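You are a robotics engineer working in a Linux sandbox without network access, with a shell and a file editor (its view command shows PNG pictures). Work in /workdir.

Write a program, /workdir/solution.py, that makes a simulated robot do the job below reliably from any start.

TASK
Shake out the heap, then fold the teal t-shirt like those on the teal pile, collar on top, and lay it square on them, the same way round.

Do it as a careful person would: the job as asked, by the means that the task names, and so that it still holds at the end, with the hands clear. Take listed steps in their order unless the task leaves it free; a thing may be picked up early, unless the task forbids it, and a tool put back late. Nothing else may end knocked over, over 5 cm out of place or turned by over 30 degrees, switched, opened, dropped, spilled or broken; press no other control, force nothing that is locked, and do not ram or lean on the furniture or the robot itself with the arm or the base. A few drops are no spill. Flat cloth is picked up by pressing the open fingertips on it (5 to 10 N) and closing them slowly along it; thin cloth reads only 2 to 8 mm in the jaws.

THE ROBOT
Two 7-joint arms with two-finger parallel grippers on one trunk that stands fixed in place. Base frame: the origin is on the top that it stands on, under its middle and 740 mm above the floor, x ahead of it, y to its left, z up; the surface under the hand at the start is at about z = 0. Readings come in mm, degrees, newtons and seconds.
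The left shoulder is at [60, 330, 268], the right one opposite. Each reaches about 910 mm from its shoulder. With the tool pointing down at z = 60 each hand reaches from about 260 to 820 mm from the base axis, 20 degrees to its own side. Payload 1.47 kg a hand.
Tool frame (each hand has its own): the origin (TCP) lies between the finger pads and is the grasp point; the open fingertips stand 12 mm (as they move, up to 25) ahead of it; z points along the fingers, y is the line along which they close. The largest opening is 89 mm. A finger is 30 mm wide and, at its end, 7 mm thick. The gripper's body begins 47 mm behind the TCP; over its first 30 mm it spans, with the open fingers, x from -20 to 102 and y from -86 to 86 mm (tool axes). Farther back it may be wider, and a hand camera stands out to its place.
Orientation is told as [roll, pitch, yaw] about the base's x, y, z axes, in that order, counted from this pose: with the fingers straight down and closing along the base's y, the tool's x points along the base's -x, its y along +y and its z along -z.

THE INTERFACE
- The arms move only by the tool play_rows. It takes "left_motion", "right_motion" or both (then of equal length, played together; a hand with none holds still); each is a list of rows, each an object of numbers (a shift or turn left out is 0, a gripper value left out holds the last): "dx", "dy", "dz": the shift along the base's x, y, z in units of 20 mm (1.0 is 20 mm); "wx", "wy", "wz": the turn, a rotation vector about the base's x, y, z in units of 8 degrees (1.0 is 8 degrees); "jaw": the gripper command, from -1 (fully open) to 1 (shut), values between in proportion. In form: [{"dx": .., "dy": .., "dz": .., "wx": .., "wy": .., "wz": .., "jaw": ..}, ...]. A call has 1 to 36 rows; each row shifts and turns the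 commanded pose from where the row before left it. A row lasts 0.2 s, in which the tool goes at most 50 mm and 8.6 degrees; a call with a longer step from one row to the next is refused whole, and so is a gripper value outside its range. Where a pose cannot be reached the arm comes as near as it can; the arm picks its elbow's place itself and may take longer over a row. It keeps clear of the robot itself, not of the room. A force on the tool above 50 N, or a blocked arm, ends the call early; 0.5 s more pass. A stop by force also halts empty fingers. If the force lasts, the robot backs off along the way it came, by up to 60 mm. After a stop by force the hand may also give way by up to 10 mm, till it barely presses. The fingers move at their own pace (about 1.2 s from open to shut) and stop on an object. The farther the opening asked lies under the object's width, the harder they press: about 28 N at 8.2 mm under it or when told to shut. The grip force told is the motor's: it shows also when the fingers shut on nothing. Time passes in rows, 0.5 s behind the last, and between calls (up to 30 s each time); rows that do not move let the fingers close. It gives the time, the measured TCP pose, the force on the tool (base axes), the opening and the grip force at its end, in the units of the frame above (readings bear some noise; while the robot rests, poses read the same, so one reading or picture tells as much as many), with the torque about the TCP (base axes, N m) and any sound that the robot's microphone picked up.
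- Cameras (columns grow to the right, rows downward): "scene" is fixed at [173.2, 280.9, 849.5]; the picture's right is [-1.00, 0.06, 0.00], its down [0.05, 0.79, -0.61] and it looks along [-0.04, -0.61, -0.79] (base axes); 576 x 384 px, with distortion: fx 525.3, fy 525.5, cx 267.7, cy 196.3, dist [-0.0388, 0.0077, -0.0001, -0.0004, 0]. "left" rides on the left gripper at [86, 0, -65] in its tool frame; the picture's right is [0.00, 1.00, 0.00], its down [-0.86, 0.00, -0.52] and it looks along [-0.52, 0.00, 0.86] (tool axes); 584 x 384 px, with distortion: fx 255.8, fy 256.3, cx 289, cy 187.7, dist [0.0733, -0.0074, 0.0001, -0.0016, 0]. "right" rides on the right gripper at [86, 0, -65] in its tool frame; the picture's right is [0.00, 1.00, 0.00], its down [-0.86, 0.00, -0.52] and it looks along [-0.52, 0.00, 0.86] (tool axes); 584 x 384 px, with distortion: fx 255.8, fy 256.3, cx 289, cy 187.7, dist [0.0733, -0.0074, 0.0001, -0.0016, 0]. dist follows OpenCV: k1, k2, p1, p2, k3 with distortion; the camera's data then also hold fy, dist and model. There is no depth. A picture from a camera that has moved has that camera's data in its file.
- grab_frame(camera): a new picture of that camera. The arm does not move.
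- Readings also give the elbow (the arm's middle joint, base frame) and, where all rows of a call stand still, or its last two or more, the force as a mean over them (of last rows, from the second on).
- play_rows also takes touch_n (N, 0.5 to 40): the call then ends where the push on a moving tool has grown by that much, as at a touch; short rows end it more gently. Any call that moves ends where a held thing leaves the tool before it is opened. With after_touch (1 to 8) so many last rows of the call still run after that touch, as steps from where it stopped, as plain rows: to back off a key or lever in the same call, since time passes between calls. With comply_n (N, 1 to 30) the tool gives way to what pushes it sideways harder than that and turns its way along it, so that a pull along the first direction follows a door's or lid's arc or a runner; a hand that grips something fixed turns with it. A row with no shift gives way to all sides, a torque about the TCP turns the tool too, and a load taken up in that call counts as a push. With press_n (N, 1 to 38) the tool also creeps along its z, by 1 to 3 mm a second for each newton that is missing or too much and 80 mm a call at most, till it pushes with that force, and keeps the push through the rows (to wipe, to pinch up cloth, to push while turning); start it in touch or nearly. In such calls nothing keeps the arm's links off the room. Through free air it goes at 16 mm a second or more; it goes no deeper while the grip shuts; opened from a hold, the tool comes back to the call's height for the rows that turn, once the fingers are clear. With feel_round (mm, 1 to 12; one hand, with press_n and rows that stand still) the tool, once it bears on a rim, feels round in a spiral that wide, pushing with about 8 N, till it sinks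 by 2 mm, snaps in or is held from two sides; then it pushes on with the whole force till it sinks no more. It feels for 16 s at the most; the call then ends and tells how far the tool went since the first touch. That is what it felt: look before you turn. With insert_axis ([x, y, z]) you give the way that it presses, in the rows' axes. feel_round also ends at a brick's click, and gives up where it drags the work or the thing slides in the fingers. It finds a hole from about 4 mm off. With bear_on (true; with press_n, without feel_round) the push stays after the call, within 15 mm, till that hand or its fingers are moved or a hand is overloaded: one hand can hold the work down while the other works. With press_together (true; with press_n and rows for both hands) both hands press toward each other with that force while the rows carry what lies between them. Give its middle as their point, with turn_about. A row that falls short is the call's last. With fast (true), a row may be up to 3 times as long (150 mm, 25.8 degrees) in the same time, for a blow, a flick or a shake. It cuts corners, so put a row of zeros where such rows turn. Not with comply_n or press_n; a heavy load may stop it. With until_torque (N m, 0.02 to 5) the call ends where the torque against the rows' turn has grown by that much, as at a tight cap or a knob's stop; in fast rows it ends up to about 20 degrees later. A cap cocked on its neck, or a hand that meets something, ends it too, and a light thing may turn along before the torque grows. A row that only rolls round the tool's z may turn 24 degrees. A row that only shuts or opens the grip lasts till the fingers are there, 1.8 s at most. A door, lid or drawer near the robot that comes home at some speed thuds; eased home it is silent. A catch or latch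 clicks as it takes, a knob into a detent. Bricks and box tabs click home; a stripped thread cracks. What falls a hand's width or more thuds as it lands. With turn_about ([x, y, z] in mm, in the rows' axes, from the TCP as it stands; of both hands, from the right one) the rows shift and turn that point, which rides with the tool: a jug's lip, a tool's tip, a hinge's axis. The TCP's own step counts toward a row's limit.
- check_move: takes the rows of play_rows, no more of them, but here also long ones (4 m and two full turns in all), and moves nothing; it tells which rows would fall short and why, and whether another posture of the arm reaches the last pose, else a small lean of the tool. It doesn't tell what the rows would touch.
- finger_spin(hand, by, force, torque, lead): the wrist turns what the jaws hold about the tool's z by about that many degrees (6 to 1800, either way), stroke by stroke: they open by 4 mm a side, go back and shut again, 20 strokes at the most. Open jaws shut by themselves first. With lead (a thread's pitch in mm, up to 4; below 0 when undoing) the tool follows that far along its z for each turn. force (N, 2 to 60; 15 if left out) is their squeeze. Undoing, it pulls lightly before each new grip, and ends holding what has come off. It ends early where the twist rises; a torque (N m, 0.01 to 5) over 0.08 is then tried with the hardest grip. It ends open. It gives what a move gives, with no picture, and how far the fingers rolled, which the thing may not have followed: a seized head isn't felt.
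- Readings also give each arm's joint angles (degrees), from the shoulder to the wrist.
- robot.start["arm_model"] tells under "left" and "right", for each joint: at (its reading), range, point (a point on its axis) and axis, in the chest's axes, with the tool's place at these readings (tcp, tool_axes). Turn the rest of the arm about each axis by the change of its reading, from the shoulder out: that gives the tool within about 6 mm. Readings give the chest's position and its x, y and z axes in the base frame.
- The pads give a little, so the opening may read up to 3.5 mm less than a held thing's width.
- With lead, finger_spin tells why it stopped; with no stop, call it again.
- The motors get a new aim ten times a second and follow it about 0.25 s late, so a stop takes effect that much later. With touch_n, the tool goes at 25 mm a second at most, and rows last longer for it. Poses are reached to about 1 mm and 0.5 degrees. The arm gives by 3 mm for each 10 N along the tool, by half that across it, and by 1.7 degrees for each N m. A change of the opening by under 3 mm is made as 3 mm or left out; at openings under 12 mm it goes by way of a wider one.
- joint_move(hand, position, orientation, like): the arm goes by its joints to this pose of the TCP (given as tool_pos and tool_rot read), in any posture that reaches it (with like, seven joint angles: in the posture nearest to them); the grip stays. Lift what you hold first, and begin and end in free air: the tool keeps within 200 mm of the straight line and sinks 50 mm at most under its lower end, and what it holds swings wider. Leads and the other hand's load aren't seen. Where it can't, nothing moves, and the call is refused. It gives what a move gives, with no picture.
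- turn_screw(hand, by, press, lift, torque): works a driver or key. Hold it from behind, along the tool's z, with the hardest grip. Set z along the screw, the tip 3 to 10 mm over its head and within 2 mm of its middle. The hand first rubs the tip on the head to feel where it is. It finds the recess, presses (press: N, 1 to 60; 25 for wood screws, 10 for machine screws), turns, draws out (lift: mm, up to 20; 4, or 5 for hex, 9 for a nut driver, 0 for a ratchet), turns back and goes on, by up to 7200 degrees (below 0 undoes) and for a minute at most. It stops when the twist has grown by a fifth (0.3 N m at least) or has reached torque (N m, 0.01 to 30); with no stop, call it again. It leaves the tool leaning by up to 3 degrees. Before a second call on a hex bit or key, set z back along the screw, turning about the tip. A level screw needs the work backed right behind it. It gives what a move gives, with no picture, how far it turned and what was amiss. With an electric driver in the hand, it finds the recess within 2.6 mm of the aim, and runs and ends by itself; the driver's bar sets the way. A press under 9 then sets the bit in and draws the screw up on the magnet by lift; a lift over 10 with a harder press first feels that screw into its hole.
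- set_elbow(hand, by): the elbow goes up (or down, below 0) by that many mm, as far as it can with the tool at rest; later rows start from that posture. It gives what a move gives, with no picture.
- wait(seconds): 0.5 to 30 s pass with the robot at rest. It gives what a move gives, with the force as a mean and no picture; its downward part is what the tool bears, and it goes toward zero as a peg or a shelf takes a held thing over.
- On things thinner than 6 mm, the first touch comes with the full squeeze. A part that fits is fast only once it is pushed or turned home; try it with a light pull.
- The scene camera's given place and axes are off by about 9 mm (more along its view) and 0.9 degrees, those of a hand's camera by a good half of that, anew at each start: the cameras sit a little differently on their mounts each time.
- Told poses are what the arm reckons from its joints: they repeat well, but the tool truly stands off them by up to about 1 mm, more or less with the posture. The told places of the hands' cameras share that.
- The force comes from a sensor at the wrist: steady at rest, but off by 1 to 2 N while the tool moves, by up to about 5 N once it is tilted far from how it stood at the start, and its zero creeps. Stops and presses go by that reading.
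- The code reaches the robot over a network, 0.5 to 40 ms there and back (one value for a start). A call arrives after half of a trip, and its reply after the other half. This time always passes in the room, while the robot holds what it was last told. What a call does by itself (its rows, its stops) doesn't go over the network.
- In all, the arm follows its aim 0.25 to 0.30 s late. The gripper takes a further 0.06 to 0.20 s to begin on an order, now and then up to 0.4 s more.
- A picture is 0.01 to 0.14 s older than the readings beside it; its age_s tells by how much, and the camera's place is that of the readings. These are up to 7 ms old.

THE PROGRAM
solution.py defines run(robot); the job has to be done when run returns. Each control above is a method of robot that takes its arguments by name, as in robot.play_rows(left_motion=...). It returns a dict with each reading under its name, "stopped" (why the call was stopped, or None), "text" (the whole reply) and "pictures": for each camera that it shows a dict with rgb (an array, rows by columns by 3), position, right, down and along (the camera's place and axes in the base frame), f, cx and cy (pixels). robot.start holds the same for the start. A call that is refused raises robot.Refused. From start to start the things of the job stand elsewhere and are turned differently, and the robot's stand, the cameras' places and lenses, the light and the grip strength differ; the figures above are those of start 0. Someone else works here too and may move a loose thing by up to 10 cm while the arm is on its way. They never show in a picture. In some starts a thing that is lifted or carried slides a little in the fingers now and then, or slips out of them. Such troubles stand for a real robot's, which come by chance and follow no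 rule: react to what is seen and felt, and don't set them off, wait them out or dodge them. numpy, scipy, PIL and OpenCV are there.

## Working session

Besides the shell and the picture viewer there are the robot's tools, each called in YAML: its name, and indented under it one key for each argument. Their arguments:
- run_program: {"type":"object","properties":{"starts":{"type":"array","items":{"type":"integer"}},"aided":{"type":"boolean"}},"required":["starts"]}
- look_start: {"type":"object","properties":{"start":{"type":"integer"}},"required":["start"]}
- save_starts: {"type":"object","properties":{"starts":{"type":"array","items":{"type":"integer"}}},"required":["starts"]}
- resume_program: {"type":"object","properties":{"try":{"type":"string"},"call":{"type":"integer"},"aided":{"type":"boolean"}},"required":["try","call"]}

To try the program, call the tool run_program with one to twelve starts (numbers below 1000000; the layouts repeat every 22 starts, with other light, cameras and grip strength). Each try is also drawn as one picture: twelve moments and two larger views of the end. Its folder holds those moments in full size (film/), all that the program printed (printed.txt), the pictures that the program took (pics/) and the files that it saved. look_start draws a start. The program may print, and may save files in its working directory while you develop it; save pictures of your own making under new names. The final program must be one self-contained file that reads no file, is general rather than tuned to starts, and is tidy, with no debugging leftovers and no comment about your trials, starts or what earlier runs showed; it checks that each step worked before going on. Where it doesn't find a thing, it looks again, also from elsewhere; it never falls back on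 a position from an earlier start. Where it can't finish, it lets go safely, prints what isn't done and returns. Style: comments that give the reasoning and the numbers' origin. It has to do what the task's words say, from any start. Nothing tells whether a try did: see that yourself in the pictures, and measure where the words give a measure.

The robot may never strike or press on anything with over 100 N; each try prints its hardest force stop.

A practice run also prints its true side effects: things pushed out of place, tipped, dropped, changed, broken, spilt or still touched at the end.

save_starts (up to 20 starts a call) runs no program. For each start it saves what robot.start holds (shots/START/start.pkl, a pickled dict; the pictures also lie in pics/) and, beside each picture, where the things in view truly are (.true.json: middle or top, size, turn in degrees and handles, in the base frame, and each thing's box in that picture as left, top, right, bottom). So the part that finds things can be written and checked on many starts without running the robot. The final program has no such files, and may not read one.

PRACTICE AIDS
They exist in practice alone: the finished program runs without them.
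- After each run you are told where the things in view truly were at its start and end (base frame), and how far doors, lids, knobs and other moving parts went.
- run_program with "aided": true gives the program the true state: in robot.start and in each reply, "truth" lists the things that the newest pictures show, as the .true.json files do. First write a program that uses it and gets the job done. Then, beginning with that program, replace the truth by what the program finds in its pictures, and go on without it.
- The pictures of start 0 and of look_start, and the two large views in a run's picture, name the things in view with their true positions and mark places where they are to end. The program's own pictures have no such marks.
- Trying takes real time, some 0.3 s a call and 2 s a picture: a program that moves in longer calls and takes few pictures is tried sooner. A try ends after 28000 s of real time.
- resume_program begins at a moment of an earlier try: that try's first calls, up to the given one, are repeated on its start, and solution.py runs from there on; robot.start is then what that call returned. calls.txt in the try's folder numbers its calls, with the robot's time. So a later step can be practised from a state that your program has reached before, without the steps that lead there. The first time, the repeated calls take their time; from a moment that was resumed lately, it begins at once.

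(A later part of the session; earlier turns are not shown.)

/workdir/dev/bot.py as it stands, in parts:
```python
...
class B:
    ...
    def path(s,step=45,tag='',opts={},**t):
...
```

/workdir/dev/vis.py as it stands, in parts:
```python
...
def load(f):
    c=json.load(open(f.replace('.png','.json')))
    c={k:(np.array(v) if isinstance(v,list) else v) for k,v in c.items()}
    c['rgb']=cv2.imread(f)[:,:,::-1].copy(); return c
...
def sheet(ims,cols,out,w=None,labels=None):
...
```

run_program:
  starts: [0,2,3,5,7,8,9,11,14,15,16,21]
  aided: true

```text
start 0: the program crashed; ended at 8 s after 3 calls; force stops 0; side effects: none; picture: runs/009_start0/film.png
truly, at the start (base frame, mm): teal t-shirt middle [170.0, -102.0, 35.0], its own corners (two of the hem, then the upper outer ends) [[195.0, -163.0, 1.0], [147.0, -112.0, 1.0], [180.0, 5.0, 1.0], [209.0, -78.0, 1.0]], the middle of its top edge [191.0, -87.0, 77.0], 17% lying open; towel middle [387.0, 22.0, 27.0], its own corners [[327.0, 22.0, 1.0], [389.0, -48.0, 19.0], [324.0, 0.0, 50.0], [393.0, 145.0, 1.0]], 22% lying open; winder leaflet middle [585.0, -193.0, 133.0], turned -90.0 degrees; box leaflet middle [585.0, 257.0, 133.0], turned -90.0 degrees; folded teal t-shirt middle [84.0, -526.0, 31.0], turned -84.0 degrees; folded teal t-shirt middle [96.0, -517.0, 10.0], turned -86.0 degrees
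truly, at the end (base frame, mm): teal t-shirt middle [170.0, -102.0, 35.0], its own corners (two of the hem, then the upper outer ends) [[195.0, -163.0, 1.0], [147.0, -112.0, 1.0], [180.0, 5.0, 1.0], [209.0, -78.0, 1.0]], the middle of its top edge [191.0, -87.0, 77.0], 17% lying open
Traceback (most recent call last):
  File "/workdir/dev/exp1.py", line 38, in run
    v=A.look('left'); lx=dbg.truth('box leaflet')['centre'][0]-96
                         ~~~~~~~~~~~~~~~~~~~~~~~~^^^^^^^^^^
TypeError: 'NoneType' object is not subscriptable

start 2: the program crashed; ended at 8 s after 3 calls; force stops 0; side effects: none; picture: runs/009_start2/film.png
truly, at the start (base frame, mm): teal t-shirt middle [120.0, -152.0, 35.0], its own corners (two of the hem, then the upper outer ends) [[145.0, -213.0, 1.0], [97.0, -162.0, 1.0], [130.0, -45.0, 1.0], [159.0, -128.0, 1.0]], the middle of its top edge [141.0, -137.0, 77.0], 17% lying open; towel middle [337.0, -28.0, 27.0], its own corners [[277.0, -28.0, 1.0], [339.0, -98.0, 19.0], [274.0, -50.0, 50.0], [343.0, 95.0, 1.0]], 22% lying open; winder leaflet middle [535.0, -243.0, 133.0], turned -90.0 degrees; box leaflet middle [535.0, 207.0, 133.0], turned -90.0 degrees; folded teal t-shirt middle [90.0, -528.0, 31.0], turned -88.0 degrees; folded teal t-shirt middle [99.0, -522.0, 10.0], turned -90.0 degrees
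truly, at the end (base frame, mm): teal t-shirt middle [120.0, -152.0, 35.0], its own corners (two of the hem, then the upper outer ends) [[145.0, -213.0, 1.0], [97.0, -162.0, 1.0], [130.0, -45.0, 1.0], [159.0, -128.0, 1.0]], the middle of its top edge [141.0, -137.0, 77.0], 17% lying open; winder leaflet middle [535.0, -243.0, 133.0], turned -90.0 degrees
Traceback (most recent call last):
  File "/workdir/dev/exp1.py", line 38, in run
    v=A.look('left'); lx=dbg.truth('box leaflet')['centre'][0]-96
                         ~~~~~~~~~~~~~~~~~~~~~~~~^^^^^^^^^^
TypeError: 'NoneType' object is not subscriptable

start 3: the program crashed; ended at 8 s after 3 calls; force stops 0; side effects: none; picture: runs/009_start3/film.png
truly, at the start (base frame, mm): teal t-shirt middle [210.0, -227.0, 36.0], its own corners (two of the hem, then the upper outer ends) [[137.0, -223.0, 3.0], [222.0, -206.0, 20.0], [226.0, -328.0, 1.0], [156.0, -150.0, 1.0]], the middle of its top edge [303.0, -275.0, 3.0], 17% lying open; towel middle [437.0, -129.0, 27.0], its own corners [[377.0, -128.0, 1.0], [439.0, -198.0, 19.0], [374.0, -150.0, 50.0], [443.0, -5.0, 1.0]], 22% lying open; folded teal t-shirt middle [172.0, -565.0, 31.0], turned -66.0 degrees; folded teal t-shirt middle [180.0, -557.0, 10.0], turned -68.0 degrees; box leaflet middle [635.0, 107.0, 133.0], turned -90.0 degrees; winder leaflet middle [635.0, -343.0, 133.0], turned -90.0 degrees
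truly, at the end (base frame, mm): teal t-shirt middle [210.0, -227.0, 36.0], its own corners (two of the hem, then the upper outer ends) [[137.0, -223.0, 3.0], [222.0, -206.0, 20.0], [226.0, -328.0, 1.0], [156.0, -150.0, 1.0]], the middle of its top edge [303.0, -275.0, 3.0], 17% lying open; folded teal t-shirt middle [172.0, -565.0, 31.0], turned -66.0 degrees; winder leaflet middle [635.0, -343.0, 133.0], turned -90.0 degrees; folded teal t-shirt middle [180.0, -557.0, 10.0], turned -68.0 degrees
Traceback (most recent call last):
  File "/workdir/dev/exp1.py", line 38, in run
    v=A.look('left'); lx=dbg.truth('box leaflet')['centre'][0]-96
                         ~~~~~~~~~~~~~~~~~~~~~~~~^^^^^^^^^^
TypeError: 'NoneType' object is not subscriptable

start 5: the program crashed; ended at 5 s after 3 calls; force stops 0; side effects: none; picture: runs/009_start5/film.png
truly, at the start (base frame, mm): teal t-shirt middle [192.0, -15.0, 35.0], its own corners (two of the hem, then the upper outer ends) [[167.0, 45.0, 1.0], [215.0, -6.0, 1.0], [182.0, -123.0, 1.0], [153.0, -39.0, 1.0]], the middle of its top edge [171.0, -31.0, 77.0], 17% lying open; towel middle [437.0, 72.0, 27.0], its own corners [[377.0, 72.0, 1.0], [439.0, 2.0, 19.0], [374.0, 50.0, 50.0], [443.0, 195.0, 1.0]], 22% lying open; winder leaflet middle [635.0, -143.0, 133.0], turned -90.0 degrees; folded teal t-shirt middle [280.0, -420.0, 31.0], turned -66.0 degrees; folded teal t-shirt middle [288.0, -411.0, 10.0], turned -68.0 degrees; box leaflet middle [635.0, 307.0, 133.0], turned -90.0 degrees
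truly, at the end (base frame, mm): teal t-shirt middle [192.0, -15.0, 35.0], its own corners (two of the hem, then the upper outer ends) [[167.0, 45.0, 1.0], [215.0, -6.0, 1.0], [182.0, -123.0, 1.0], [153.0, -39.0, 1.0]], the middle of its top edge [171.0, -31.0, 77.0], 17% lying open; folded teal t-shirt middle [280.0, -420.0, 31.0], turned -66.0 degrees; folded teal t-shirt middle [288.0, -411.0, 10.0], turned -68.0 degrees
Traceback (most recent call last):
  File "/workdir/dev/exp1.py", line 38, in run
    v=A.look('left'); lx=dbg.truth('box leaflet')['centre'][0]-96
                         ~~~~~~~~~~~~~~~~~~~~~~~~^^^^^^^^^^
TypeError: 'NoneType' object is not subscriptable

start 7: the program crashed; ended at 5 s after 3 calls; force stops 0; side effects: none; picture: runs/009_start7/film.png
truly, at the start (base frame, mm): teal t-shirt middle [192.0, -16.0, 35.0], its own corners (two of the hem, then the upper outer ends) [[168.0, 45.0, 1.0], [215.0, -6.0, 1.0], [182.0, -123.0, 1.0], [153.0, -40.0, 1.0]], the middle of its top edge [171.0, -31.0, 77.0], 17% lying open; box leaflet middle [635.0, 307.0, 133.0], turned -90.0 degrees; towel middle [437.0, 71.0, 27.0], its own corners [[377.0, 72.0, 1.0], [439.0, 2.0, 19.0], [374.0, 50.0, 50.0], [443.0, 195.0, 1.0]], 22% lying open; folded teal t-shirt middle [284.0, -364.0, 31.0], turned -85.0 degrees; winder leaflet middle [635.0, -143.0, 133.0], turned -90.0 degrees; folded teal t-shirt middle [296.0, -355.0, 10.0], turned -88.0 degrees
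truly, at the end (base frame, mm): teal t-shirt middle [192.0, -16.0, 35.0], its own corners (two of the hem, then the upper outer ends) [[168.0, 45.0, 1.0], [215.0, -6.0, 1.0], [182.0, -123.0, 1.0], [153.0, -40.0, 1.0]], the middle of its top edge [171.0, -31.0, 77.0], 17% lying open; folded teal t-shirt middle [284.0, -364.0, 31.0], turned -85.0 degrees; folded teal t-shirt middle [296.0, -355.0, 10.0], turned -88.0 degrees
Traceback (most recent call last):
  File "/workdir/dev/exp1.py", line 38, in run
    v=A.look('left'); lx=dbg.truth('box leaflet')['centre'][0]-96
                         ~~~~~~~~~~~~~~~~~~~~~~~~^^^^^^^^^^
TypeError: 'NoneType' object is not subscriptable

start 8: the program crashed; ended at 8 s after 3 calls; force stops 0; side effects: none; picture: runs/009_start8/film.png
truly, at the start (base frame, mm): teal t-shirt middle [152.0, -91.0, 36.0], its own corners (two of the hem, then the upper outer ends) [[227.0, -95.0, 2.0], [140.0, -112.0, 20.0], [136.0, 10.0, 1.0], [206.0, -168.0, 1.0]], the middle of its top edge [59.0, -43.0, 3.0], 17% lying open; towel middle [387.0, 21.0, 27.0], its own corners [[327.0, 22.0, 1.0], [389.0, -48.0, 19.0], [324.0, 0.0, 50.0], [393.0, 145.0, 1.0]], 22% lying open; winder leaflet middle [585.0, -193.0, 133.0], turned -90.0 degrees; box leaflet middle [585.0, 257.0, 133.0], turned -90.0 degrees; folded teal t-shirt middle [149.0, -527.0, 31.0], turned -87.0 degrees; folded teal t-shirt middle [159.0, -521.0, 10.0], turned -90.0 degrees
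truly, at the end (base frame, mm): teal t-shirt middle [152.0, -91.0, 36.0], its own corners (two of the hem, then the upper outer ends) [[227.0, -95.0, 2.0], [140.0, -112.0, 20.0], [136.0, 10.0, 1.0], [206.0, -168.0, 1.0]], the middle of its top edge [59.0, -43.0, 3.0], 17% lying open; folded teal t-shirt middle [149.0, -527.0, 31.0], turned -87.0 degrees; folded teal t-shirt middle [159.0, -521.0, 10.0], turned -90.0 degrees
Traceback (most recent call last):
  File "/workdir/dev/exp1.py", line 38, in run
    v=A.look('left'); lx=dbg.truth('box leaflet')['centre'][0]-96
                         ~~~~~~~~~~~~~~~~~~~~~~~~^^^^^^^^^^
TypeError: 'NoneType' object is not subscriptable

start 9: the program crashed; ended at 8 s after 3 calls; force stops 0; side effects: none; picture: runs/009_start9/film.png
truly, at the start (base frame, mm): teal t-shirt middle [210.0, -127.0, 36.0], its own corners (two of the hem, then the upper outer ends) [[137.0, -123.0, 3.0], [222.0, -106.0, 20.0], [226.0, -228.0, 1.0], [156.0, -50.0, 1.0]], the middle of its top edge [303.0, -175.0, 3.0], 17% lying open; towel middle [437.0, -28.0, 27.0], its own corners [[377.0, -28.0, 1.0], [439.0, -98.0, 19.0], [374.0, -50.0, 50.0], [443.0, 95.0, 1.0]], 22% lying open; folded teal t-shirt middle [266.0, -506.0, 31.0], turned -98.0 degrees; box leaflet middle [635.0, 207.0, 133.0], turned -90.0 degrees; winder leaflet middle [635.0, -243.0, 133.0], turned -90.0 degrees; folded teal t-shirt middle [275.0, -510.0, 10.0], turned -100.0 degrees
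truly, at the end (base frame, mm): teal t-shirt middle [210.0, -127.0, 36.0], its own corners (two of the hem, then the upper outer ends) [[137.0, -123.0, 3.0], [222.0, -106.0, 20.0], [226.0, -228.0, 1.0], [156.0, -50.0, 1.0]], the middle of its top edge [303.0, -175.0, 3.0], 17% lying open; folded teal t-shirt middle [266.0, -506.0, 31.0], turned -98.0 degrees; folded teal t-shirt middle [275.0, -510.0, 10.0], turned -100.0 degrees
Traceback (most recent call last):
  File "/workdir/dev/exp1.py", line 38, in run
    v=A.look('left'); lx=dbg.truth('box leaflet')['centre'][0]-96
                         ~~~~~~~~~~~~~~~~~~~~~~~~^^^^^^^^^^
TypeError: 'NoneType' object is not subscriptable

start 11: the program crashed; ended at 8 s after 3 calls; force stops 0; side effects: none; picture: runs/009_start11/film.png
truly, at the start (base frame, mm): teal t-shirt middle [192.0, -116.0, 35.0], its own corners (two of the hem, then the upper outer ends) [[168.0, -55.0, 1.0], [215.0, -106.0, 1.0], [182.0, -223.0, 1.0], [153.0, -140.0, 1.0]], the middle of its top edge [171.0, -131.0, 77.0], 17% lying open; towel middle [437.0, -29.0, 27.0], its own corners [[377.0, -28.0, 1.0], [439.0, -98.0, 19.0], [374.0, -50.0, 50.0], [443.0, 95.0, 1.0]], 22% lying open; folded teal t-shirt middle [266.0, -508.0, 31.0], turned -107.0 degrees; folded teal t-shirt middle [275.0, -508.0, 10.0], turned -110.0 degrees; winder leaflet middle [635.0, -243.0, 133.0], turned -90.0 degrees; box leaflet middle [635.0, 207.0, 133.0], turned -90.0 degrees
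truly, at the end (base frame, mm): teal t-shirt middle [192.0, -116.0, 35.0], its own corners (two of the hem, then the upper outer ends) [[168.0, -55.0, 1.0], [215.0, -106.0, 1.0], [182.0, -223.0, 1.0], [153.0, -140.0, 1.0]], the middle of its top edge [171.0, -131.0, 77.0], 17% lying open; folded teal t-shirt middle [266.0, -508.0, 31.0], turned -107.0 degrees; folded teal t-shirt middle [275.0, -508.0, 10.0], turned -110.0 degrees
Traceback (most recent call last):
  File "/workdir/dev/exp1.py", line 38, in run
    v=A.look('left'); lx=dbg.truth('box leaflet')['centre'][0]-96
                         ~~~~~~~~~~~~~~~~~~~~~~~~^^^^^^^^^^
TypeError: 'NoneType' object is not subscriptable

start 14: the program crashed; ended at 8 s after 3 calls; force stops 0; side effects: none; picture: runs/009_start14/film.png
truly, at the start (base frame, mm): teal t-shirt middle [210.0, -127.0, 36.0], its own corners (two of the hem, then the upper outer ends) [[137.0, -123.0, 3.0], [222.0, -106.0, 20.0], [226.0, -228.0, 1.0], [156.0, -50.0, 1.0]], the middle of its top edge [303.0, -175.0, 3.0], 17% lying open; folded teal t-shirt middle [243.0, -501.0, 31.0], turned -97.0 degrees; towel middle [437.0, -28.0, 27.0], its own corners [[377.0, -28.0, 1.0], [439.0, -98.0, 19.0], [374.0, -50.0, 50.0], [443.0, 95.0, 1.0]], 22% lying open; folded teal t-shirt middle [252.0, -504.0, 10.0], turned -100.0 degrees; winder leaflet middle [635.0, -243.0, 133.0], turned -90.0 degrees
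truly, at the end (base frame, mm): teal t-shirt middle [210.0, -127.0, 36.0], its own corners (two of the hem, then the upper outer ends) [[137.0, -123.0, 3.0], [222.0, -106.0, 20.0], [226.0, -228.0, 1.0], [156.0, -50.0, 1.0]], the middle of its top edge [303.0, -175.0, 3.0], 17% lying open; folded teal t-shirt middle [243.0, -501.0, 31.0], turned -97.0 degrees; folded teal t-shirt middle [252.0, -504.0, 10.0], turned -100.0 degrees
Traceback (most recent call last):
  File "/workdir/dev/exp1.py", line 38, in run
    v=A.look('left'); lx=dbg.truth('box leaflet')['centre'][0]-96
                         ~~~~~~~~~~~~~~~~~~~~~~~~^^^^^^^^^^
TypeError: 'NoneType' object is not subscriptable

start 15: the program crashed; ended at 8 s after 3 calls; force stops 0; side effects: none; picture: runs/009_start15/film.png
truly, at the start (base frame, mm): teal t-shirt middle [220.0, -152.0, 35.0], its own corners (two of the hem, then the upper outer ends) [[245.0, -213.0, 1.0], [197.0, -162.0, 1.0], [230.0, -45.0, 1.0], [259.0, -128.0, 1.0]], the middle of its top edge [241.0, -137.0, 77.0], 17% lying open; towel middle [437.0, -28.0, 27.0], its own corners [[377.0, -28.0, 1.0], [439.0, -98.0, 19.0], [374.0, -50.0, 50.0], [443.0, 95.0, 1.0]], 22% lying open; folded teal t-shirt middle [235.0, -498.0, 31.0], turned -93.0 degrees; folded teal t-shirt middle [244.0, -498.0, 10.0], turned -96.0 degrees; winder leaflet middle [635.0, -243.0, 133.0], turned -90.0 degrees; box leaflet middle [635.0, 207.0, 133.0], turned -90.0 degrees
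truly, at the end (base frame, mm): teal t-shirt middle [220.0, -152.0, 35.0], its own corners (two of the hem, then the upper outer ends) [[245.0, -213.0, 1.0], [197.0, -162.0, 1.0], [230.0, -45.0, 1.0], [259.0, -128.0, 1.0]], the middle of its top edge [241.0, -137.0, 77.0], 17% lying open; folded teal t-shirt middle [235.0, -498.0, 31.0], turned -93.0 degrees; folded teal t-shirt middle [244.0, -498.0, 10.0], turned -96.0 degrees
Traceback (most recent call last):
  File "/workdir/dev/exp1.py", line 38, in run
    v=A.look('left'); lx=dbg.truth('box leaflet')['centre'][0]-96
                         ~~~~~~~~~~~~~~~~~~~~~~~~^^^^^^^^^^
TypeError: 'NoneType' object is not subscriptable

start 16: the program crashed; ended at 8 s after 3 calls; force stops 0; side effects: none; picture: runs/009_start16/film.png
truly, at the start (base frame, mm): teal t-shirt middle [102.0, -141.0, 36.0], its own corners (two of the hem, then the upper outer ends) [[177.0, -145.0, 2.0], [90.0, -162.0, 20.0], [86.0, -40.0, 1.0], [156.0, -218.0, 1.0]], the middle of its top edge [9.0, -93.0, 3.0], 17% lying open; towel middle [337.0, -28.0, 27.0], its own corners [[277.0, -28.0, 1.0], [339.0, -98.0, 19.0], [274.0, -50.0, 50.0], [343.0, 95.0, 1.0]], 22% lying open; winder leaflet middle [535.0, -243.0, 133.0], turned -90.0 degrees; box leaflet middle [535.0, 207.0, 133.0], turned -90.0 degrees; folded teal t-shirt middle [131.0, -534.0, 31.0], turned -85.0 degrees; folded teal t-shirt middle [144.0, -526.0, 10.0], turned -87.0 degrees
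truly, at the end (base frame, mm): teal t-shirt middle [102.0, -141.0, 36.0], its own corners (two of the hem, then the upper outer ends) [[177.0, -145.0, 2.0], [90.0, -162.0, 20.0], [86.0, -40.0, 1.0], [156.0, -218.0, 1.0]], the middle of its top edge [9.0, -93.0, 3.0], 17% lying open; winder leaflet middle [535.0, -243.0, 133.0], turned -90.0 degrees; folded teal t-shirt middle [131.0, -534.0, 31.0], turned -85.0 degrees
Traceback (most recent call last):
  File "/workdir/dev/exp1.py", line 38, in run
    v=A.look('left'); lx=dbg.truth('box leaflet')['centre'][0]-96
                         ~~~~~~~~~~~~~~~~~~~~~~~~^^^^^^^^^^
TypeError: 'NoneType' object is not subscriptable

start 21: the program crashed; ended at 5 s after 3 calls; force stops 0; side effects: none; picture: runs/009_start21/film.png
truly, at the start (base frame, mm): teal t-shirt middle [202.0, -41.0, 36.0], its own corners (two of the hem, then the upper outer ends) [[277.0, -45.0, 2.0], [190.0, -62.0, 20.0], [186.0, 60.0, 1.0], [256.0, -118.0, 1.0]], the middle of its top edge [109.0, 7.0, 3.0], 17% lying open; towel middle [437.0, 72.0, 27.0], its own corners [[377.0, 72.0, 1.0], [439.0, 2.0, 19.0], [374.0, 50.0, 50.0], [443.0, 195.0, 1.0]], 22% lying open; folded teal t-shirt middle [287.0, -464.0, 31.0], turned -69.0 degrees; folded teal t-shirt middle [295.0, -453.0, 10.0], turned -72.0 degrees; winder leaflet middle [635.0, -143.0, 133.0], turned -90.0 degrees; box leaflet middle [635.0, 307.0, 133.0], turned -90.0 degrees
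truly, at the end (base frame, mm): teal t-shirt middle [202.0, -41.0, 36.0], its own corners (two of the hem, then the upper outer ends) [[277.0, -45.0, 2.0], [190.0, -62.0, 20.0], [186.0, 60.0, 1.0], [256.0, -118.0, 1.0]], the middle of its top edge [109.0, 7.0, 3.0], 17% lying open; folded teal t-shirt middle [287.0, -464.0, 31.0], turned -69.0 degrees; folded teal t-shirt middle [295.0, -453.0, 10.0], turned -72.0 degrees
Traceback (most recent call last):
  File "/workdir/dev/exp1.py", line 38, in run
    v=A.look('left'); lx=dbg.truth('box leaflet')['centre'][0]-96
                         ~~~~~~~~~~~~~~~~~~~~~~~~^^^^^^^^^^
TypeError: 'NoneType' object is not subscriptable
```

```bash
cd /workdir; ls; ls dev; ls runs; wc -l dev/*.py; cat dev/a_base.py
```

```text
dev
pics
runs
shots
solution.py
start0
__pycache__
a_base.py
b_view.py
bot.py
dbg.py
exp1.py
kin.py
vis.py
002_start1
004_start2
005_start9
006_start9
007_start5
007_start6
007_start9
008_start3
008_start6
008_start7
009_start0
009_start11
009_start14
009_start15
009_start16
009_start2
009_start21
009_start3
009_start5
009_start7
009_start8
009_start9
  208 dev/a_base.py
   72 dev/b_view.py
   97 dev/bot.py
   23 dev/dbg.py
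   79 dev/exp1.py
   29 dev/kin.py
   43 dev/vis.py
  551 total
import cv2
import numpy as np
from scipy import ndimage as ndi
from scipy.optimize import least_squares
from scipy.spatial.transform import Rotation

SIDE = {"left": 1, "right": -1}
OTHER = {"left": "right", "right": "left"}
HANDS = ("left", "right")
OPEN = 88.8
DOWN = np.diag([-1.0, 1.0, -1.0])
CAM_AT = np.array([86.0, 0.0, -65.0])
CAM_AXES = np.array([[0, 1, 0], [-0.8556, 0, -0.5176], [-0.5176, 0, 0.8556]]).T
UP = np.array([0.0, 0.0, 1.0])


def note(*a):
    pass


def unit(v):
    v = np.asarray(v, float)
    return v / max(np.linalg.norm(v), 1e-9)


def heading(v):
    return np.degrees(np.arctan2(v[1], v[0]))


def way(angle):
    return np.array([np.cos(np.radians(angle)), np.sin(np.radians(angle))])


def wrap(angle):
    return (angle + 180.0) % 360.0 - 180.0


def at(xy, z):
    return np.array([xy[0], xy[1], z], float)


def turned(rotvec):
    return Rotation.from_rotvec(rotvec, degrees=True).as_matrix()


class Pose:
    """A tool pose: place, yaw about the vertical (not wrapped, so that a path knows which way the wrist
    winds) and lean, a level vector that says to where and by how many degrees the fingers swing from straight down."""

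    def __init__(self, p, yaw, lean=(0.0, 0.0)):
        self.p, self.yaw, self.lean = np.array(p, float), float(yaw), np.array(lean, float)

    def axes(self):
        return turned([self.lean[1], -self.lean[0], 0]) @ turned([0, 0, self.yaw]) @ DOWN

    def but(self, p=None, z=None, yaw=None, lean=None, by=None):
        q = Pose(self.p if p is None else p, self.yaw if yaw is None else yaw, self.lean if lean is None else lean)
        if z is not None:
            q.p[2] = z
        if by is not None:
            q.p += by
        return q

    def toward(self, other, s):
        return Pose(self.p + s * (other.p - self.p), self.yaw + s * (other.yaw - self.yaw),
                    self.lean + s * (other.lean - self.lean))

    @staticmethod
    def of(p, axes, near_yaw):
        z = axes[:, 2]
        lean = unit(z[:2]) * np.degrees(np.arccos(np.clip(-z[2], -1, 1)))
        y = (turned([-lean[1], lean[0], 0]) @ axes)[:, 1]
        return Pose(p, near_yaw + wrap(heading(y) - 90 - near_yaw), lean)

    def __repr__(self):
        return f"<{np.round(self.p)} {self.yaw:.0f} {np.round(self.lean)}>"


class Chain:
    """One arm's kinematics, from the model in robot.start."""

    def __init__(self, model, chest):
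        self.zero = np.array(model["at"])
        self.axis = np.array([unit(a) for a in model["axis"]])
        self.point = np.array(model["point"]) + chest
        self.tcp = np.array(model["tcp"]) + chest
        self.tool = np.array(model["tool_axes"]).T
        self.range = np.array(model["range"])
        self.foot = self.point[0, :2]

    def forward(self, q):
        turn, shift, axes, points = np.eye(3), np.zeros(3), [], []
        for a, p, r in zip(self.axis, self.point, turned(self.axis * (q - self.zero)[:, None])):
            axes.append(turn @ a)
            points.append(turn @ p + shift)
            shift, turn = shift + turn @ (p - r @ p), turn @ r
        return turn @ self.tcp + shift, turn @ self.tool, np.array(axes), np.array(points)

    def inverse(self, pose):
        """Joint angles with the elbow up and the upper arm untwisted."""
        sense = self.axis[0, 2]
        bearing = heading(pose.p[:2] - self.foot)
        q = np.array([sense * bearing, -20, 0, 120, 0, 80, -sense * wrap(pose.yaw - bearing - 180)])
        for _ in range(60):
            p, axes, spin, points = self.forward(q)
            miss = np.r_[pose.p - p, 200 * Rotation.from_matrix(pose.axes() @ axes.T).as_rotvec(), -50 * np.radians(q[2])]
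            jac = np.vstack([np.cross(spin, p - points).T, 200 * spin.T, 50 * np.eye(7)[2]])
            step = np.linalg.solve(jac.T @ jac + 50 * np.eye(7), jac.T @ miss)
            q = np.clip(q + np.degrees(step * min(1, 0.25 / np.abs(step).max())), *self.range.T)
        return q, np.linalg.norm(miss[:6])


class Arms:
    """Moves the two hands and keeps the poses that they were last told."""

    def __init__(self, robot):
        self.robot, self.reply = robot, robot.start
        chest = np.array(robot.start["chest position"])
        self.chain = {h: Chain(robot.start["arm_model"][h], chest) for h in HANDS}
        self.pose = {}
        for h in HANDS:
            self.pose[h] = self.measured(h)

    def measured(self, hand):
        p = np.array(self.reply[hand + "_tool_pos"])
        axes = Rotation.from_euler("xyz", self.reply[hand + "_tool_rot"], degrees=True).as_matrix() @ DOWN
        near = self.pose[hand].yaw if hand in self.pose else 0.0
        return Pose.of(p, axes, near)

    def gap(self, hand):
        return self.reply[hand + "_finger_gap"]

    def force(self, hand):
        return np.array(self.reply[hand + "_contact_force"])

    def play(self, rows, **options):
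        self.reply = self.robot.play_rows(**{h + "_motion": r for h, r in rows.items()}, **options)
        note("play", self, len(next(iter(rows.values()))), options)
        return self.reply["stopped"]

    def move(self, paths, gaps=None, step=45.0, together=True, **options):
        """Plays lists of poses. Together, the hands pass their n-th poses at the same moment."""
        paths = {h: [self.pose[h]] + (list(p) if isinstance(p, (list, tuple)) else [p]) for h, p in paths.items()}
        turn_step = 8.0 * max(1.0, step / 45.0)

        def count(a, b):
            turn = np.hypot(b.yaw - a.yaw, np.linalg.norm(b.lean - a.lean))
            turn = max(turn, np.degrees(Rotation.from_matrix(b.axes() @ a.axes().T).magnitude()))
            return int(max(1, np.ceil(np.linalg.norm(b.p - a.p) / step), np.ceil(turn / turn_step)))

        counts = {h: [count(a, b) for a, b in zip(p, p[1:])] for h, p in paths.items()}
        if together:
            counts = dict.fromkeys(paths, np.max(list(counts.values()), axis=0))
        stops = {h: [p[0]] + [a.toward(b, (i + 1) / n) for a, b, n in zip(p, p[1:], counts[h]) for i in range(n)]
                 for h, p in paths.items()}
        total = max(map(len, stops.values()))
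        rows = {}
        for h, poses in stops.items():
            poses += poses[-1:] * (total - len(poses))
            rows[h] = [row(a, b) for a, b in zip(poses, poses[1:])]
            if gaps and h in gaps:
                rows[h][0]["jaw"] = jaw(gaps[h])
        for i in range(0, total - 1, 36):
            stopped = self.play({h: r[i:i + 36] for h, r in rows.items()}, **options)
            arrived = not stopped
            for h in rows:
                self.pose[h] = stops[h][min(i + 36, total - 1)]
                real = self.measured(h)
                off = np.linalg.norm(real.p - self.pose[h].p)
                if stopped or "press_n" in options or f"{h} hand out of reach" in self.reply["text"]:
                    self.pose[h] = real
                    arrived &= off < 12 or "press_n" in options
            if stopped:
                return False
        return arrived

    def swing(self, hand, pose):
        """Goes by the joints into a posture with the elbow up."""
        like, _ = self.chain[hand].inverse(pose)
        angles = Rotation.from_matrix(pose.axes() @ DOWN).as_euler("xyz", degrees=True)
        try:
            self.reply = self.robot.joint_move(hand=hand, position=pose.p.tolist(), orientation=angles.tolist(),
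                                               like=like.tolist())
        except self.robot.Refused as why:
            note("refused", hand, pose, why)
            return self.move({hand: pose})
        self.pose[hand] = pose
        self.pose[hand] = self.measured(hand)
        note("swing", self, np.round(like))
        return not self.reply["stopped"]

    def fingers(self, gaps):
        self.play({h: [{"jaw": jaw(g)}] for h, g in gaps.items()})

    def look(self, camera):
        reply = self.robot.grab_frame(camera=camera)
        view = View(reply["pictures"][camera])
        note("look", view, reply.get("truth"))
        return view


def jaw(gap):
    return float(np.clip(1 - 2 * gap / OPEN, -1, 1))


def row(a, b):
    turn = Rotation.from_matrix(b.axes() @ a.axes().T).as_rotvec(degrees=True)
    return dict(zip(("dx", "dy", "dz", "wx", "wy", "wz"), map(float, np.r_[(b.p - a.p) / 20, turn / 8])))
```

```bash
cd /workdir; cat dev/b_view.py; cat dev/dbg.py; cat dev/exp1.py; cat dev/vis.py
```

```text
from a_base import *


class View:
    """A picture with its camera."""

    def __init__(self, picture):
        self.raw = picture
        self.rgb = np.asarray(picture["rgb"])
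        self.at = np.array(picture["position"], float)
        self.axes = np.array([picture["right"], picture["down"], picture["along"]], float)
        self.lens = np.array([[picture["f"], 0, picture["cx"]], [0, picture.get("fy", picture["f"]), picture["cy"]], [0, 0, 1.0]])
        self.dist = np.array(picture.get("dist", np.zeros(5)), float)

    def pixel(self, points):
        c = (np.asarray(points, float) - self.at) @ self.axes.T
        depth = np.maximum(c[..., 2], 1e-3)
        x, y = c[..., 0] / depth, c[..., 1] / depth
        k1, k2, p1, p2, k3 = self.dist
        r2 = np.minimum(x * x + y * y, 3.0)
        grow = 1 + r2 * (k1 + r2 * (k2 + r2 * k3))
        u = x * grow + 2 * p1 * x * y + p2 * (r2 + 2 * x * x)
        v = y * grow + p1 * (r2 + 2 * y * y) + 2 * p2 * x * y
        return np.stack([u * self.lens[0, 0] + self.lens[0, 2], v * self.lens[1, 1] + self.lens[1, 2]], -1)

    def rays(self, pixels):
        flat = cv2.undistortPoints(np.asarray(pixels, float).reshape(-1, 1, 2), self.lens, self.dist).reshape(-1, 2)
        return np.c_[flat, np.ones(len(flat))] @ self.axes

    def on_level(self, pixels, z):
        rays = self.rays(pixels)
        return (self.at + rays * ((z - self.at[2]) / np.minimum(rays[:, 2], -1e-3))[:, None])[:, :2]

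    def teal(self):
        f = cv2.GaussianBlur(self.rgb.astype(np.float32), (0, 0), 0.7)
        return (f[..., 1] - f[..., 0]) / (f[..., 1] + f[..., 0] + 20)

    def orange(self):
        f = cv2.GaussianBlur(self.rgb.astype(np.float32), (0, 0), 0.7)
        return (f[..., 0] - f[..., 1]) / (f[..., 1] + f[..., 0] + 20)

    def plan(self, values, z=3.0, fill=0.0):
        """The picture's values as a map of the table."""
        uv = self.pixel(np.dstack([MAP_X, MAP_Y, np.broadcast_to(z, MAP_X.shape)])).astype(np.float32)
        return cv2.remap(values, uv[..., 0], uv[..., 1], cv2.INTER_LINEAR, borderValue=fill)


CELL = 2.0
MAP_X, MAP_Y = np.meshgrid(np.arange(-160, 700, CELL), np.arange(-800, 640, CELL), indexing="ij")


def cells(xy):
    return (np.asarray(xy, float) - [MAP_X[0, 0], MAP_Y[0, 0]]) / CELL


def places(mask):
    return np.c_[MAP_X[mask], MAP_Y[mask]]


def patches(mask, least):
    labels, n = ndi.label(ndi.binary_opening(mask, iterations=1))
    sizes = ndi.sum(mask, labels, np.arange(1, n + 1)) * CELL ** 2
    return [ndi.binary_fill_holes(labels == i + 1) for i in np.argsort(-sizes) if sizes[i] >= least]


def outline(mask):
    ring = max(cv2.findContours(mask.astype(np.uint8), cv2.RETR_EXTERNAL, cv2.CHAIN_APPROX_NONE)[0], key=len)[:, 0, ::-1]
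    return ring * CELL + [MAP_X[0, 0], MAP_Y[0, 0]]


import a_base
a_base.View = View
import time, pickle, os, sys, numpy as np
import a_base
T0=time.time(); N=[0]; TRUTH=[None]; LOG=[None]
def note(tag,*a):
    if LOG[0] is None: LOG[0]=open('log.txt','w',buffering=1)
    f=LOG[0]
    if tag in('play','swing'):
        l=a[0].reply
        print(f"[{time.time()-T0:.0f}|{l['clock']}] {tag}",*a[1:],file=f)
        for h in('left','right'): print('    ',h[0],a[0].measured(h),'F',l[h+'_contact_force'],'gap',l[h+'_finger_gap'],l[h+'_grip_force'],[round(x) for x in l[h+'_joint angles']],file=f)
        ex=[x for x in l['text'].split('\n') if not x.startswith(('left_','right_','chest','clock','left joints','right joints'))]
        if ex: print('  !! ',ex,file=f)
    elif tag=='look':
        N[0]+=1; TRUTH[0]=a[1]
        pickle.dump((a[0].raw,a[1]),open(f'v{N[0]:03d}.pkl','wb'))
        t=[t for t in a[1] or [] if t['name']=='teal t-shirt']
        print('look',N[0],*( [t[0]['own_corners'],'neck',t[0]['neck'],t[0]['lies_open']] if t else []),file=f)
    else: print('#',tag,*[np.round(x,1) if isinstance(x,(np.ndarray,float)) else x for x in a],file=f)
def truth(name):
    t=[t for t in TRUTH[0] or [] if t['name']==name]
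    return t[0] if t else None
def start_no(): return int(os.getcwd().split('start')[-1].split('_')[0])
a_base.note=note
import dbg
from b_view import *
note=dbg.note
FOOT={h:np.array([60.,330*SIDE[h]]) for h in HANDS}
def inward(h,p,t=0): return Pose(p,90*SIDE[h],(0,-SIDE[h]*t))
def grasp_pose(h,xy,out,want=None):
    """tool x along +-out"""
    d=np.array(xy)-FOOT[h]; r=np.linalg.norm(d); mid=heading(d)+180*SIDE[h]
    ys=[y for y in heading(out)+180*np.arange(-4,5) if abs(y-mid)<150]
    yaw=min(ys,key=lambda y:abs(y-(want if want is not None else 90*SIDE[h])))
    lean=np.zeros(2)
    if r<235:
        u=way(yaw); c=-u@d/r
        lean=u*np.sign(c)*min(25,(235-r)/4.3/max(abs(c),.3))*(abs(c)>.3)
    t=np.radians(np.linalg.norm(lean))
    return Pose(at(xy,23.5*np.cos(t)+15*np.sin(t)),yaw,lean)
def pinch(A,G,gap=60,clear=12,extra={}):
    paths={h:[A.pose[h].but(lean=g.lean,yaw=(A.pose[h].yaw+g.yaw)/2,p=(A.pose[h].p+g.but(z=max(160,A.pose[h].p[2]-60)).p)/2),g.but(z=130),g.but(by=[0,0,clear])] for h,g in G.items()}
    A.move(paths,gaps={h:gap for h in G})
    A.move({h:g.but(by=[0,0,3]) for h,g in G.items()},step=12)
    A.play({h:[{},{},{'jaw':1},{}] for h in G},press_n=5)
    for h in G: A.pose[h]=A.measured(h)
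def shirt(v,near,z=4):
    ps=patches(v.plan(v.teal(),z)>.22,3000)
    return min(ps,key=lambda m:np.linalg.norm(places(m)-near,axis=1).min()+.3*np.linalg.norm(places(m).mean(0)-near))
def tip_of(m,score):
    P=outline(m); Q=places(m)
    dens=ndi.uniform_filter(m.astype(float),25)[tuple(cells(P).round().astype(int).T)]
    i=np.argmax(score(P)+150*(.5-dens)); tip=P[i]
    return tip,unit(tip-Q[np.linalg.norm(Q-tip,axis=1)<50].mean(0))
def shake(A,hs,n=3):
    A.play({h:[{'dz':-4},{'dz':4}]*n+[{}] for h in hs},fast=True)
TOP=Pose([290,170,540],90,(0,-31))
def park_r(): return Pose([330,-400,400],-90,(0,20))
def run(robot):
    A=Arms(robot)
    A.swing('right',park_r()); A.swing('left',TOP)
    v=A.look('left'); lx=dbg.truth('box leaflet')['centre'][0]-96
    tw=patches(v.plan(v.orange(),25)>.15,3000)[0]; c=places(tw).mean(0); note('towel',c,dbg.truth('towel')['centre'])
    g=Pose(at(c,36),90)
    A.move({'left':[g.but(z=300),g.but(z=120),g]}); A.fingers({'left':0})
    park=np.array([lx-150,450])
    A.move({'left':[g.but(z=130,by=[-30,0,0]),g.but(p=at(park,130)),g.but(p=at(park,45))]}); A.fingers({'left':88})
    A.move({'left':[g.but(p=at(park,200)),Pose([250,-20,380],90,(0,-31))]})
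    v=A.look('left')
    m=shirt(v,[180,-130],15); cen=places(m).mean(0)
    tip,u=tip_of(m,lambda P:np.linalg.norm(P-cen,axis=1)-1e3*((P[:,0]<110)|(np.linalg.norm(P-FOOT['right'],axis=1)<190)|(np.linalg.norm(P-FOOT['left'],axis=1)<270)))
    pinch(A,{'left':grasp_pose('left',tip-22*u,u)})
    h='left'; x0=min(300,lx-170)
    for k in range(2):
        s=SIDE[h];o=OTHER[h]
        A.move({h:[inward(h,A.pose[h].p*[1,1,0]+[20,0,330]),inward(h,[x0,-s*60,720],65)],o:[A.pose[o].but(by=[20,-s*60,100]),inward(o,[330,-s*380,400],20)]},gaps={o:88})
        shake(A,[h])
        A.move({h:[inward(h,[x0,-s*200,600],60),inward(h,[x0,s*280,170],15)],o:[inward(o,[330,-s*400,400],20),inward(o,[x0,-s*60,380],31)]})
        v=A.look(o); m=shirt(v,[x0,s*130]); hp=A.pose[h].p
        tip,u=tip_of(m,lambda P:np.linalg.norm(P-hp[:2],axis=1)-1e3*(s*P[:,1]>180)); note('tip',tip,u,np.linalg.norm(at(tip,0)-hp))
        pinch(A,{o:grasp_pose(o,tip-22*u,u)})
        if k==0: A.move({o:A.pose[o].but(by=[0,0,60]),h:A.pose[h].but(by=[0,0,1])},gaps={h:88}); A.play({h:[{}]*2})
        h=o
    d=np.linalg.norm(at(tip,0)-hp)
    def stretch_lay(d,x_a,x_b,z_a,z_b=30,xh=300):
        A.move({h:[inward(h,A.pose[h].p*[1,1,0]+[0,0,250]),inward(h,[xh,SIDE[h]*(d/2-30),520],0)] for h in HANDS})
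        A.move({h:A.pose[h].but(by=[0,SIDE[h]*110,0]) for h in HANDS},step=5,touch_n=1.5)
        A.move({h:A.pose[h].but(by=[0,-SIDE[h]*8,0]) for h in HANDS})
        shake(A,HANDS); A.look('scene')
        A.move({h:[A.pose[h].but(p=[x,A.pose[h].p[1],z],lean=l) for x,z,l in((x_a,z_a,(0,0)),(x_b,z_b+10,(-10,SIDE[h]*15) if x_b<250 else (0,0)))] for h in HANDS},step=35)
        A.fingers({h:50 for h in HANDS})
        A.move({'left':[A.pose['left'].but(z=200),TOP],'right':[A.pose['right'].but(z=200),park_r()]},gaps={h:88 for h in HANDS})
    stretch_lay(d,lx-10,150,330)
    v=A.look('left')
    t=dbg.truth('teal t-shirt'); m=shirt(v,[300,0]); Q=places(m)
    H=sorted([np.array(p) for p in t['own_corners'][:2]],key=lambda p:-p[1])
    G={}
    for h,p in zip(HANDS,H):
        u=unit(p[:2]-Q[np.linalg.norm(Q-p[:2],axis=1)<50].mean(0)); G[h]=grasp_pose(h,p[:2]-22*u,u)
    if np.linalg.norm(H[0]-H[1])<200: return
    pinch(A,G)
    stretch_lay(300,50,lx+10,480,70)
    A.look('left');A.look('scene')
import numpy as np, cv2, json, glob, os
def load(f):
    c=json.load(open(f.replace('.png','.json')))
    c={k:(np.array(v) if isinstance(v,list) else v) for k,v in c.items()}
    c['rgb']=cv2.imread(f)[:,:,::-1].copy(); return c
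def project(c,P):
    d=np.asarray(P,float)-c['position']
    z=d@c['along']; x=d@c['right']/z; y=d@c['down']/z
    k1,k2,p1,p2,k3=c['dist']; r2=x*x+y*y; g=1+k1*r2+k2*r2*r2+k3*r2**3
    u=(x*g+2*p1*x*y+p2*(r2+2*x*x))*c['f']+c['cx']; v=(y*g+p1*(r2+2*y*y)+2*p2*x*y)*c['fy']+c['cy']
    bad=(z<=0)|(r2>3.2)
    return np.stack([np.where(bad,-1e4,u),np.where(bad,-1e4,v)],-1)
def ortho(c,z=0,x=(-200,700),y=(-800,550),s=1.5,grid=True):
    xs=np.arange(x[1],x[0],-s); ys=np.arange(y[1],y[0],-s)
    X,Y=np.meshgrid(xs,ys,indexing='ij')
    uv=project(c,np.stack([X,Y,np.full_like(X,z)],-1)).astype(np.float32)
    im=cv2.remap(c['rgb'][:,:,::-1].copy(),uv[...,0],uv[...,1],cv2.INTER_CUBIC)
    if grid:
        for gx in range(-200,801,100):
            r=int((x[1]-gx)/s)
            if 0<=r<im.shape[0]: im[r,::4]=(0,0,255); cv2.putText(im,str(gx),(0,r),0,.4,(0,0,255))
        for gy in range(-900,701,100):
            r=int((y[1]-gy)/s)
            if 0<=r<im.shape[1]: im[::4,r]=(0,0,255); cv2.putText(im,str(gy),(r,12),0,.4,(0,0,255))
    return im
def sheet(ims,cols,out,w=None,labels=None):
    if w: ims=[cv2.resize(i,(w,int(i.shape[0]*w/i.shape[1])),interpolation=cv2.INTER_AREA if w<i.shape[1] else cv2.INTER_CUBIC) for i in ims]
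    H=max(i.shape[0] for i in ims);W=max(i.shape[1] for i in ims)
    rows=(len(ims)+cols-1)//cols
    S=np.zeros((rows*H,cols*W,3),np.uint8)
    for k,i in enumerate(ims):
        if i.ndim==2: i=cv2.cvtColor(i,cv2.COLOR_GRAY2BGR)
        r,c=divmod(k,cols); S[r*H:r*H+i.shape[0],c*W:c*W+i.shape[1]]=i
        if labels: cv2.putText(S,labels[k],(c*W+3,r*H+16),0,.55,(0,255,255),2)
    cv2.imwrite(out,S)
if __name__=='__main__':
    import sys
    run=glob.glob(f'/workdir/runs/{sys.argv[1]}*')[0]
    lo=int(sys.argv[2]) if len(sys.argv)>2 else 1; hi=int(sys.argv[3]) if len(sys.argv)>3 else 9999
    cols=int(sys.argv[4]) if len(sys.argv)>4 else 3
    fs=[f for f in sorted(glob.glob(run+'/pics/*.png')) if lo<=int(os.path.basename(f).split('_')[0])<=hi]
    sheet([cv2.imread(f) for f in fs],cols,'/workdir/pics/a.png',w=min(584,1600//cols),labels=[os.path.basename(f)[:-4] for f in fs])
    print(len(fs))
```

```bash
cd /workdir; ls runs/009_start0 runs/009_start0/pics; cat runs/009_start0/log.txt; python3 - <<'E'
import sys; sys.path.insert(0,'dev')
import vis,glob,cv2,pickle
fs=sorted(glob.glob('runs/009_*/v001.pkl'))
ims=[pickle.load(open(f,'rb'))[0]['rgb'][:,:,::-1].copy() for f in fs]
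vis.sheet(ims,3,'pics/a.png',w=520,labels=[f.split('/')[1] for f in fs])
p=pickle.load(open(fs[0],'rb'))[0]
print({k:v for k,v in p.items() if k!='rgb'})
E
```

```text
runs/009_start0:
calls.txt
film
film.png
log.txt
pics
printed.txt
solution.py
v001.pkl

runs/009_start0/pics:
000_left.json
000_left.png
000_right.json
000_right.png
000_scene.json
000_scene.png
004_left.json
004_left.png
[3|6.0] swing [ -31.  -30.   -0.  117.   18.  103. -118.]
     l <[462. -25. 329.] 0 [0. 0.]> F [0.0, -0.2, 0.1] gap 88.8 0.0 [35, 12, 8, 86, -2, 82, -137]
     r <[ 330. -400.  400.] -90 [ 0. 20.]> F [0.0, 0.0, 0.1] gap 88.8 0.1 [-30, -30, -1, 117, 17, 103, -118]
[4|8.0] swing [  5. -36.  -0. 103.  32. 107. -73.]
     l <[290. 170. 540.] 90 [  0. -31.]> F [0.0, -0.2, 0.3] gap 88.8 0.0 [7, -36, -1, 103, 32, 106, -73]
     r <[ 330. -400.  400.] -90 [ 0. 20.]> F [0.0, 0.0, 0.1] gap 88.8 0.0 [-30, -30, -1, 117, 17, 103, -118]
look 1 [[195.0, -163.0, 1.0], [147.0, -112.0, 1.0], [180.0, 5.0, 1.0], [209.0, -78.0, 1.0]] neck [191.0, -87.0, 77.0] 0.17
{'position': array([290.4, 129.6, 639.7]), 'right': array([-1.    , -0.0023,  0.0011]), 'down': array([-0.0023,  1.    ,  0.0042]), 'along': array([-0.0011,  0.0041, -1.    ]), 'f': 255.8, 'cx': 289.0, 'cy': 187.7, 'fy': 256.3, 'dist': array([ 0.0733, -0.0074,  0.0001, -0.0016,  0.    ]), 'model': 'radial', 'age_s': 0.023}
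```

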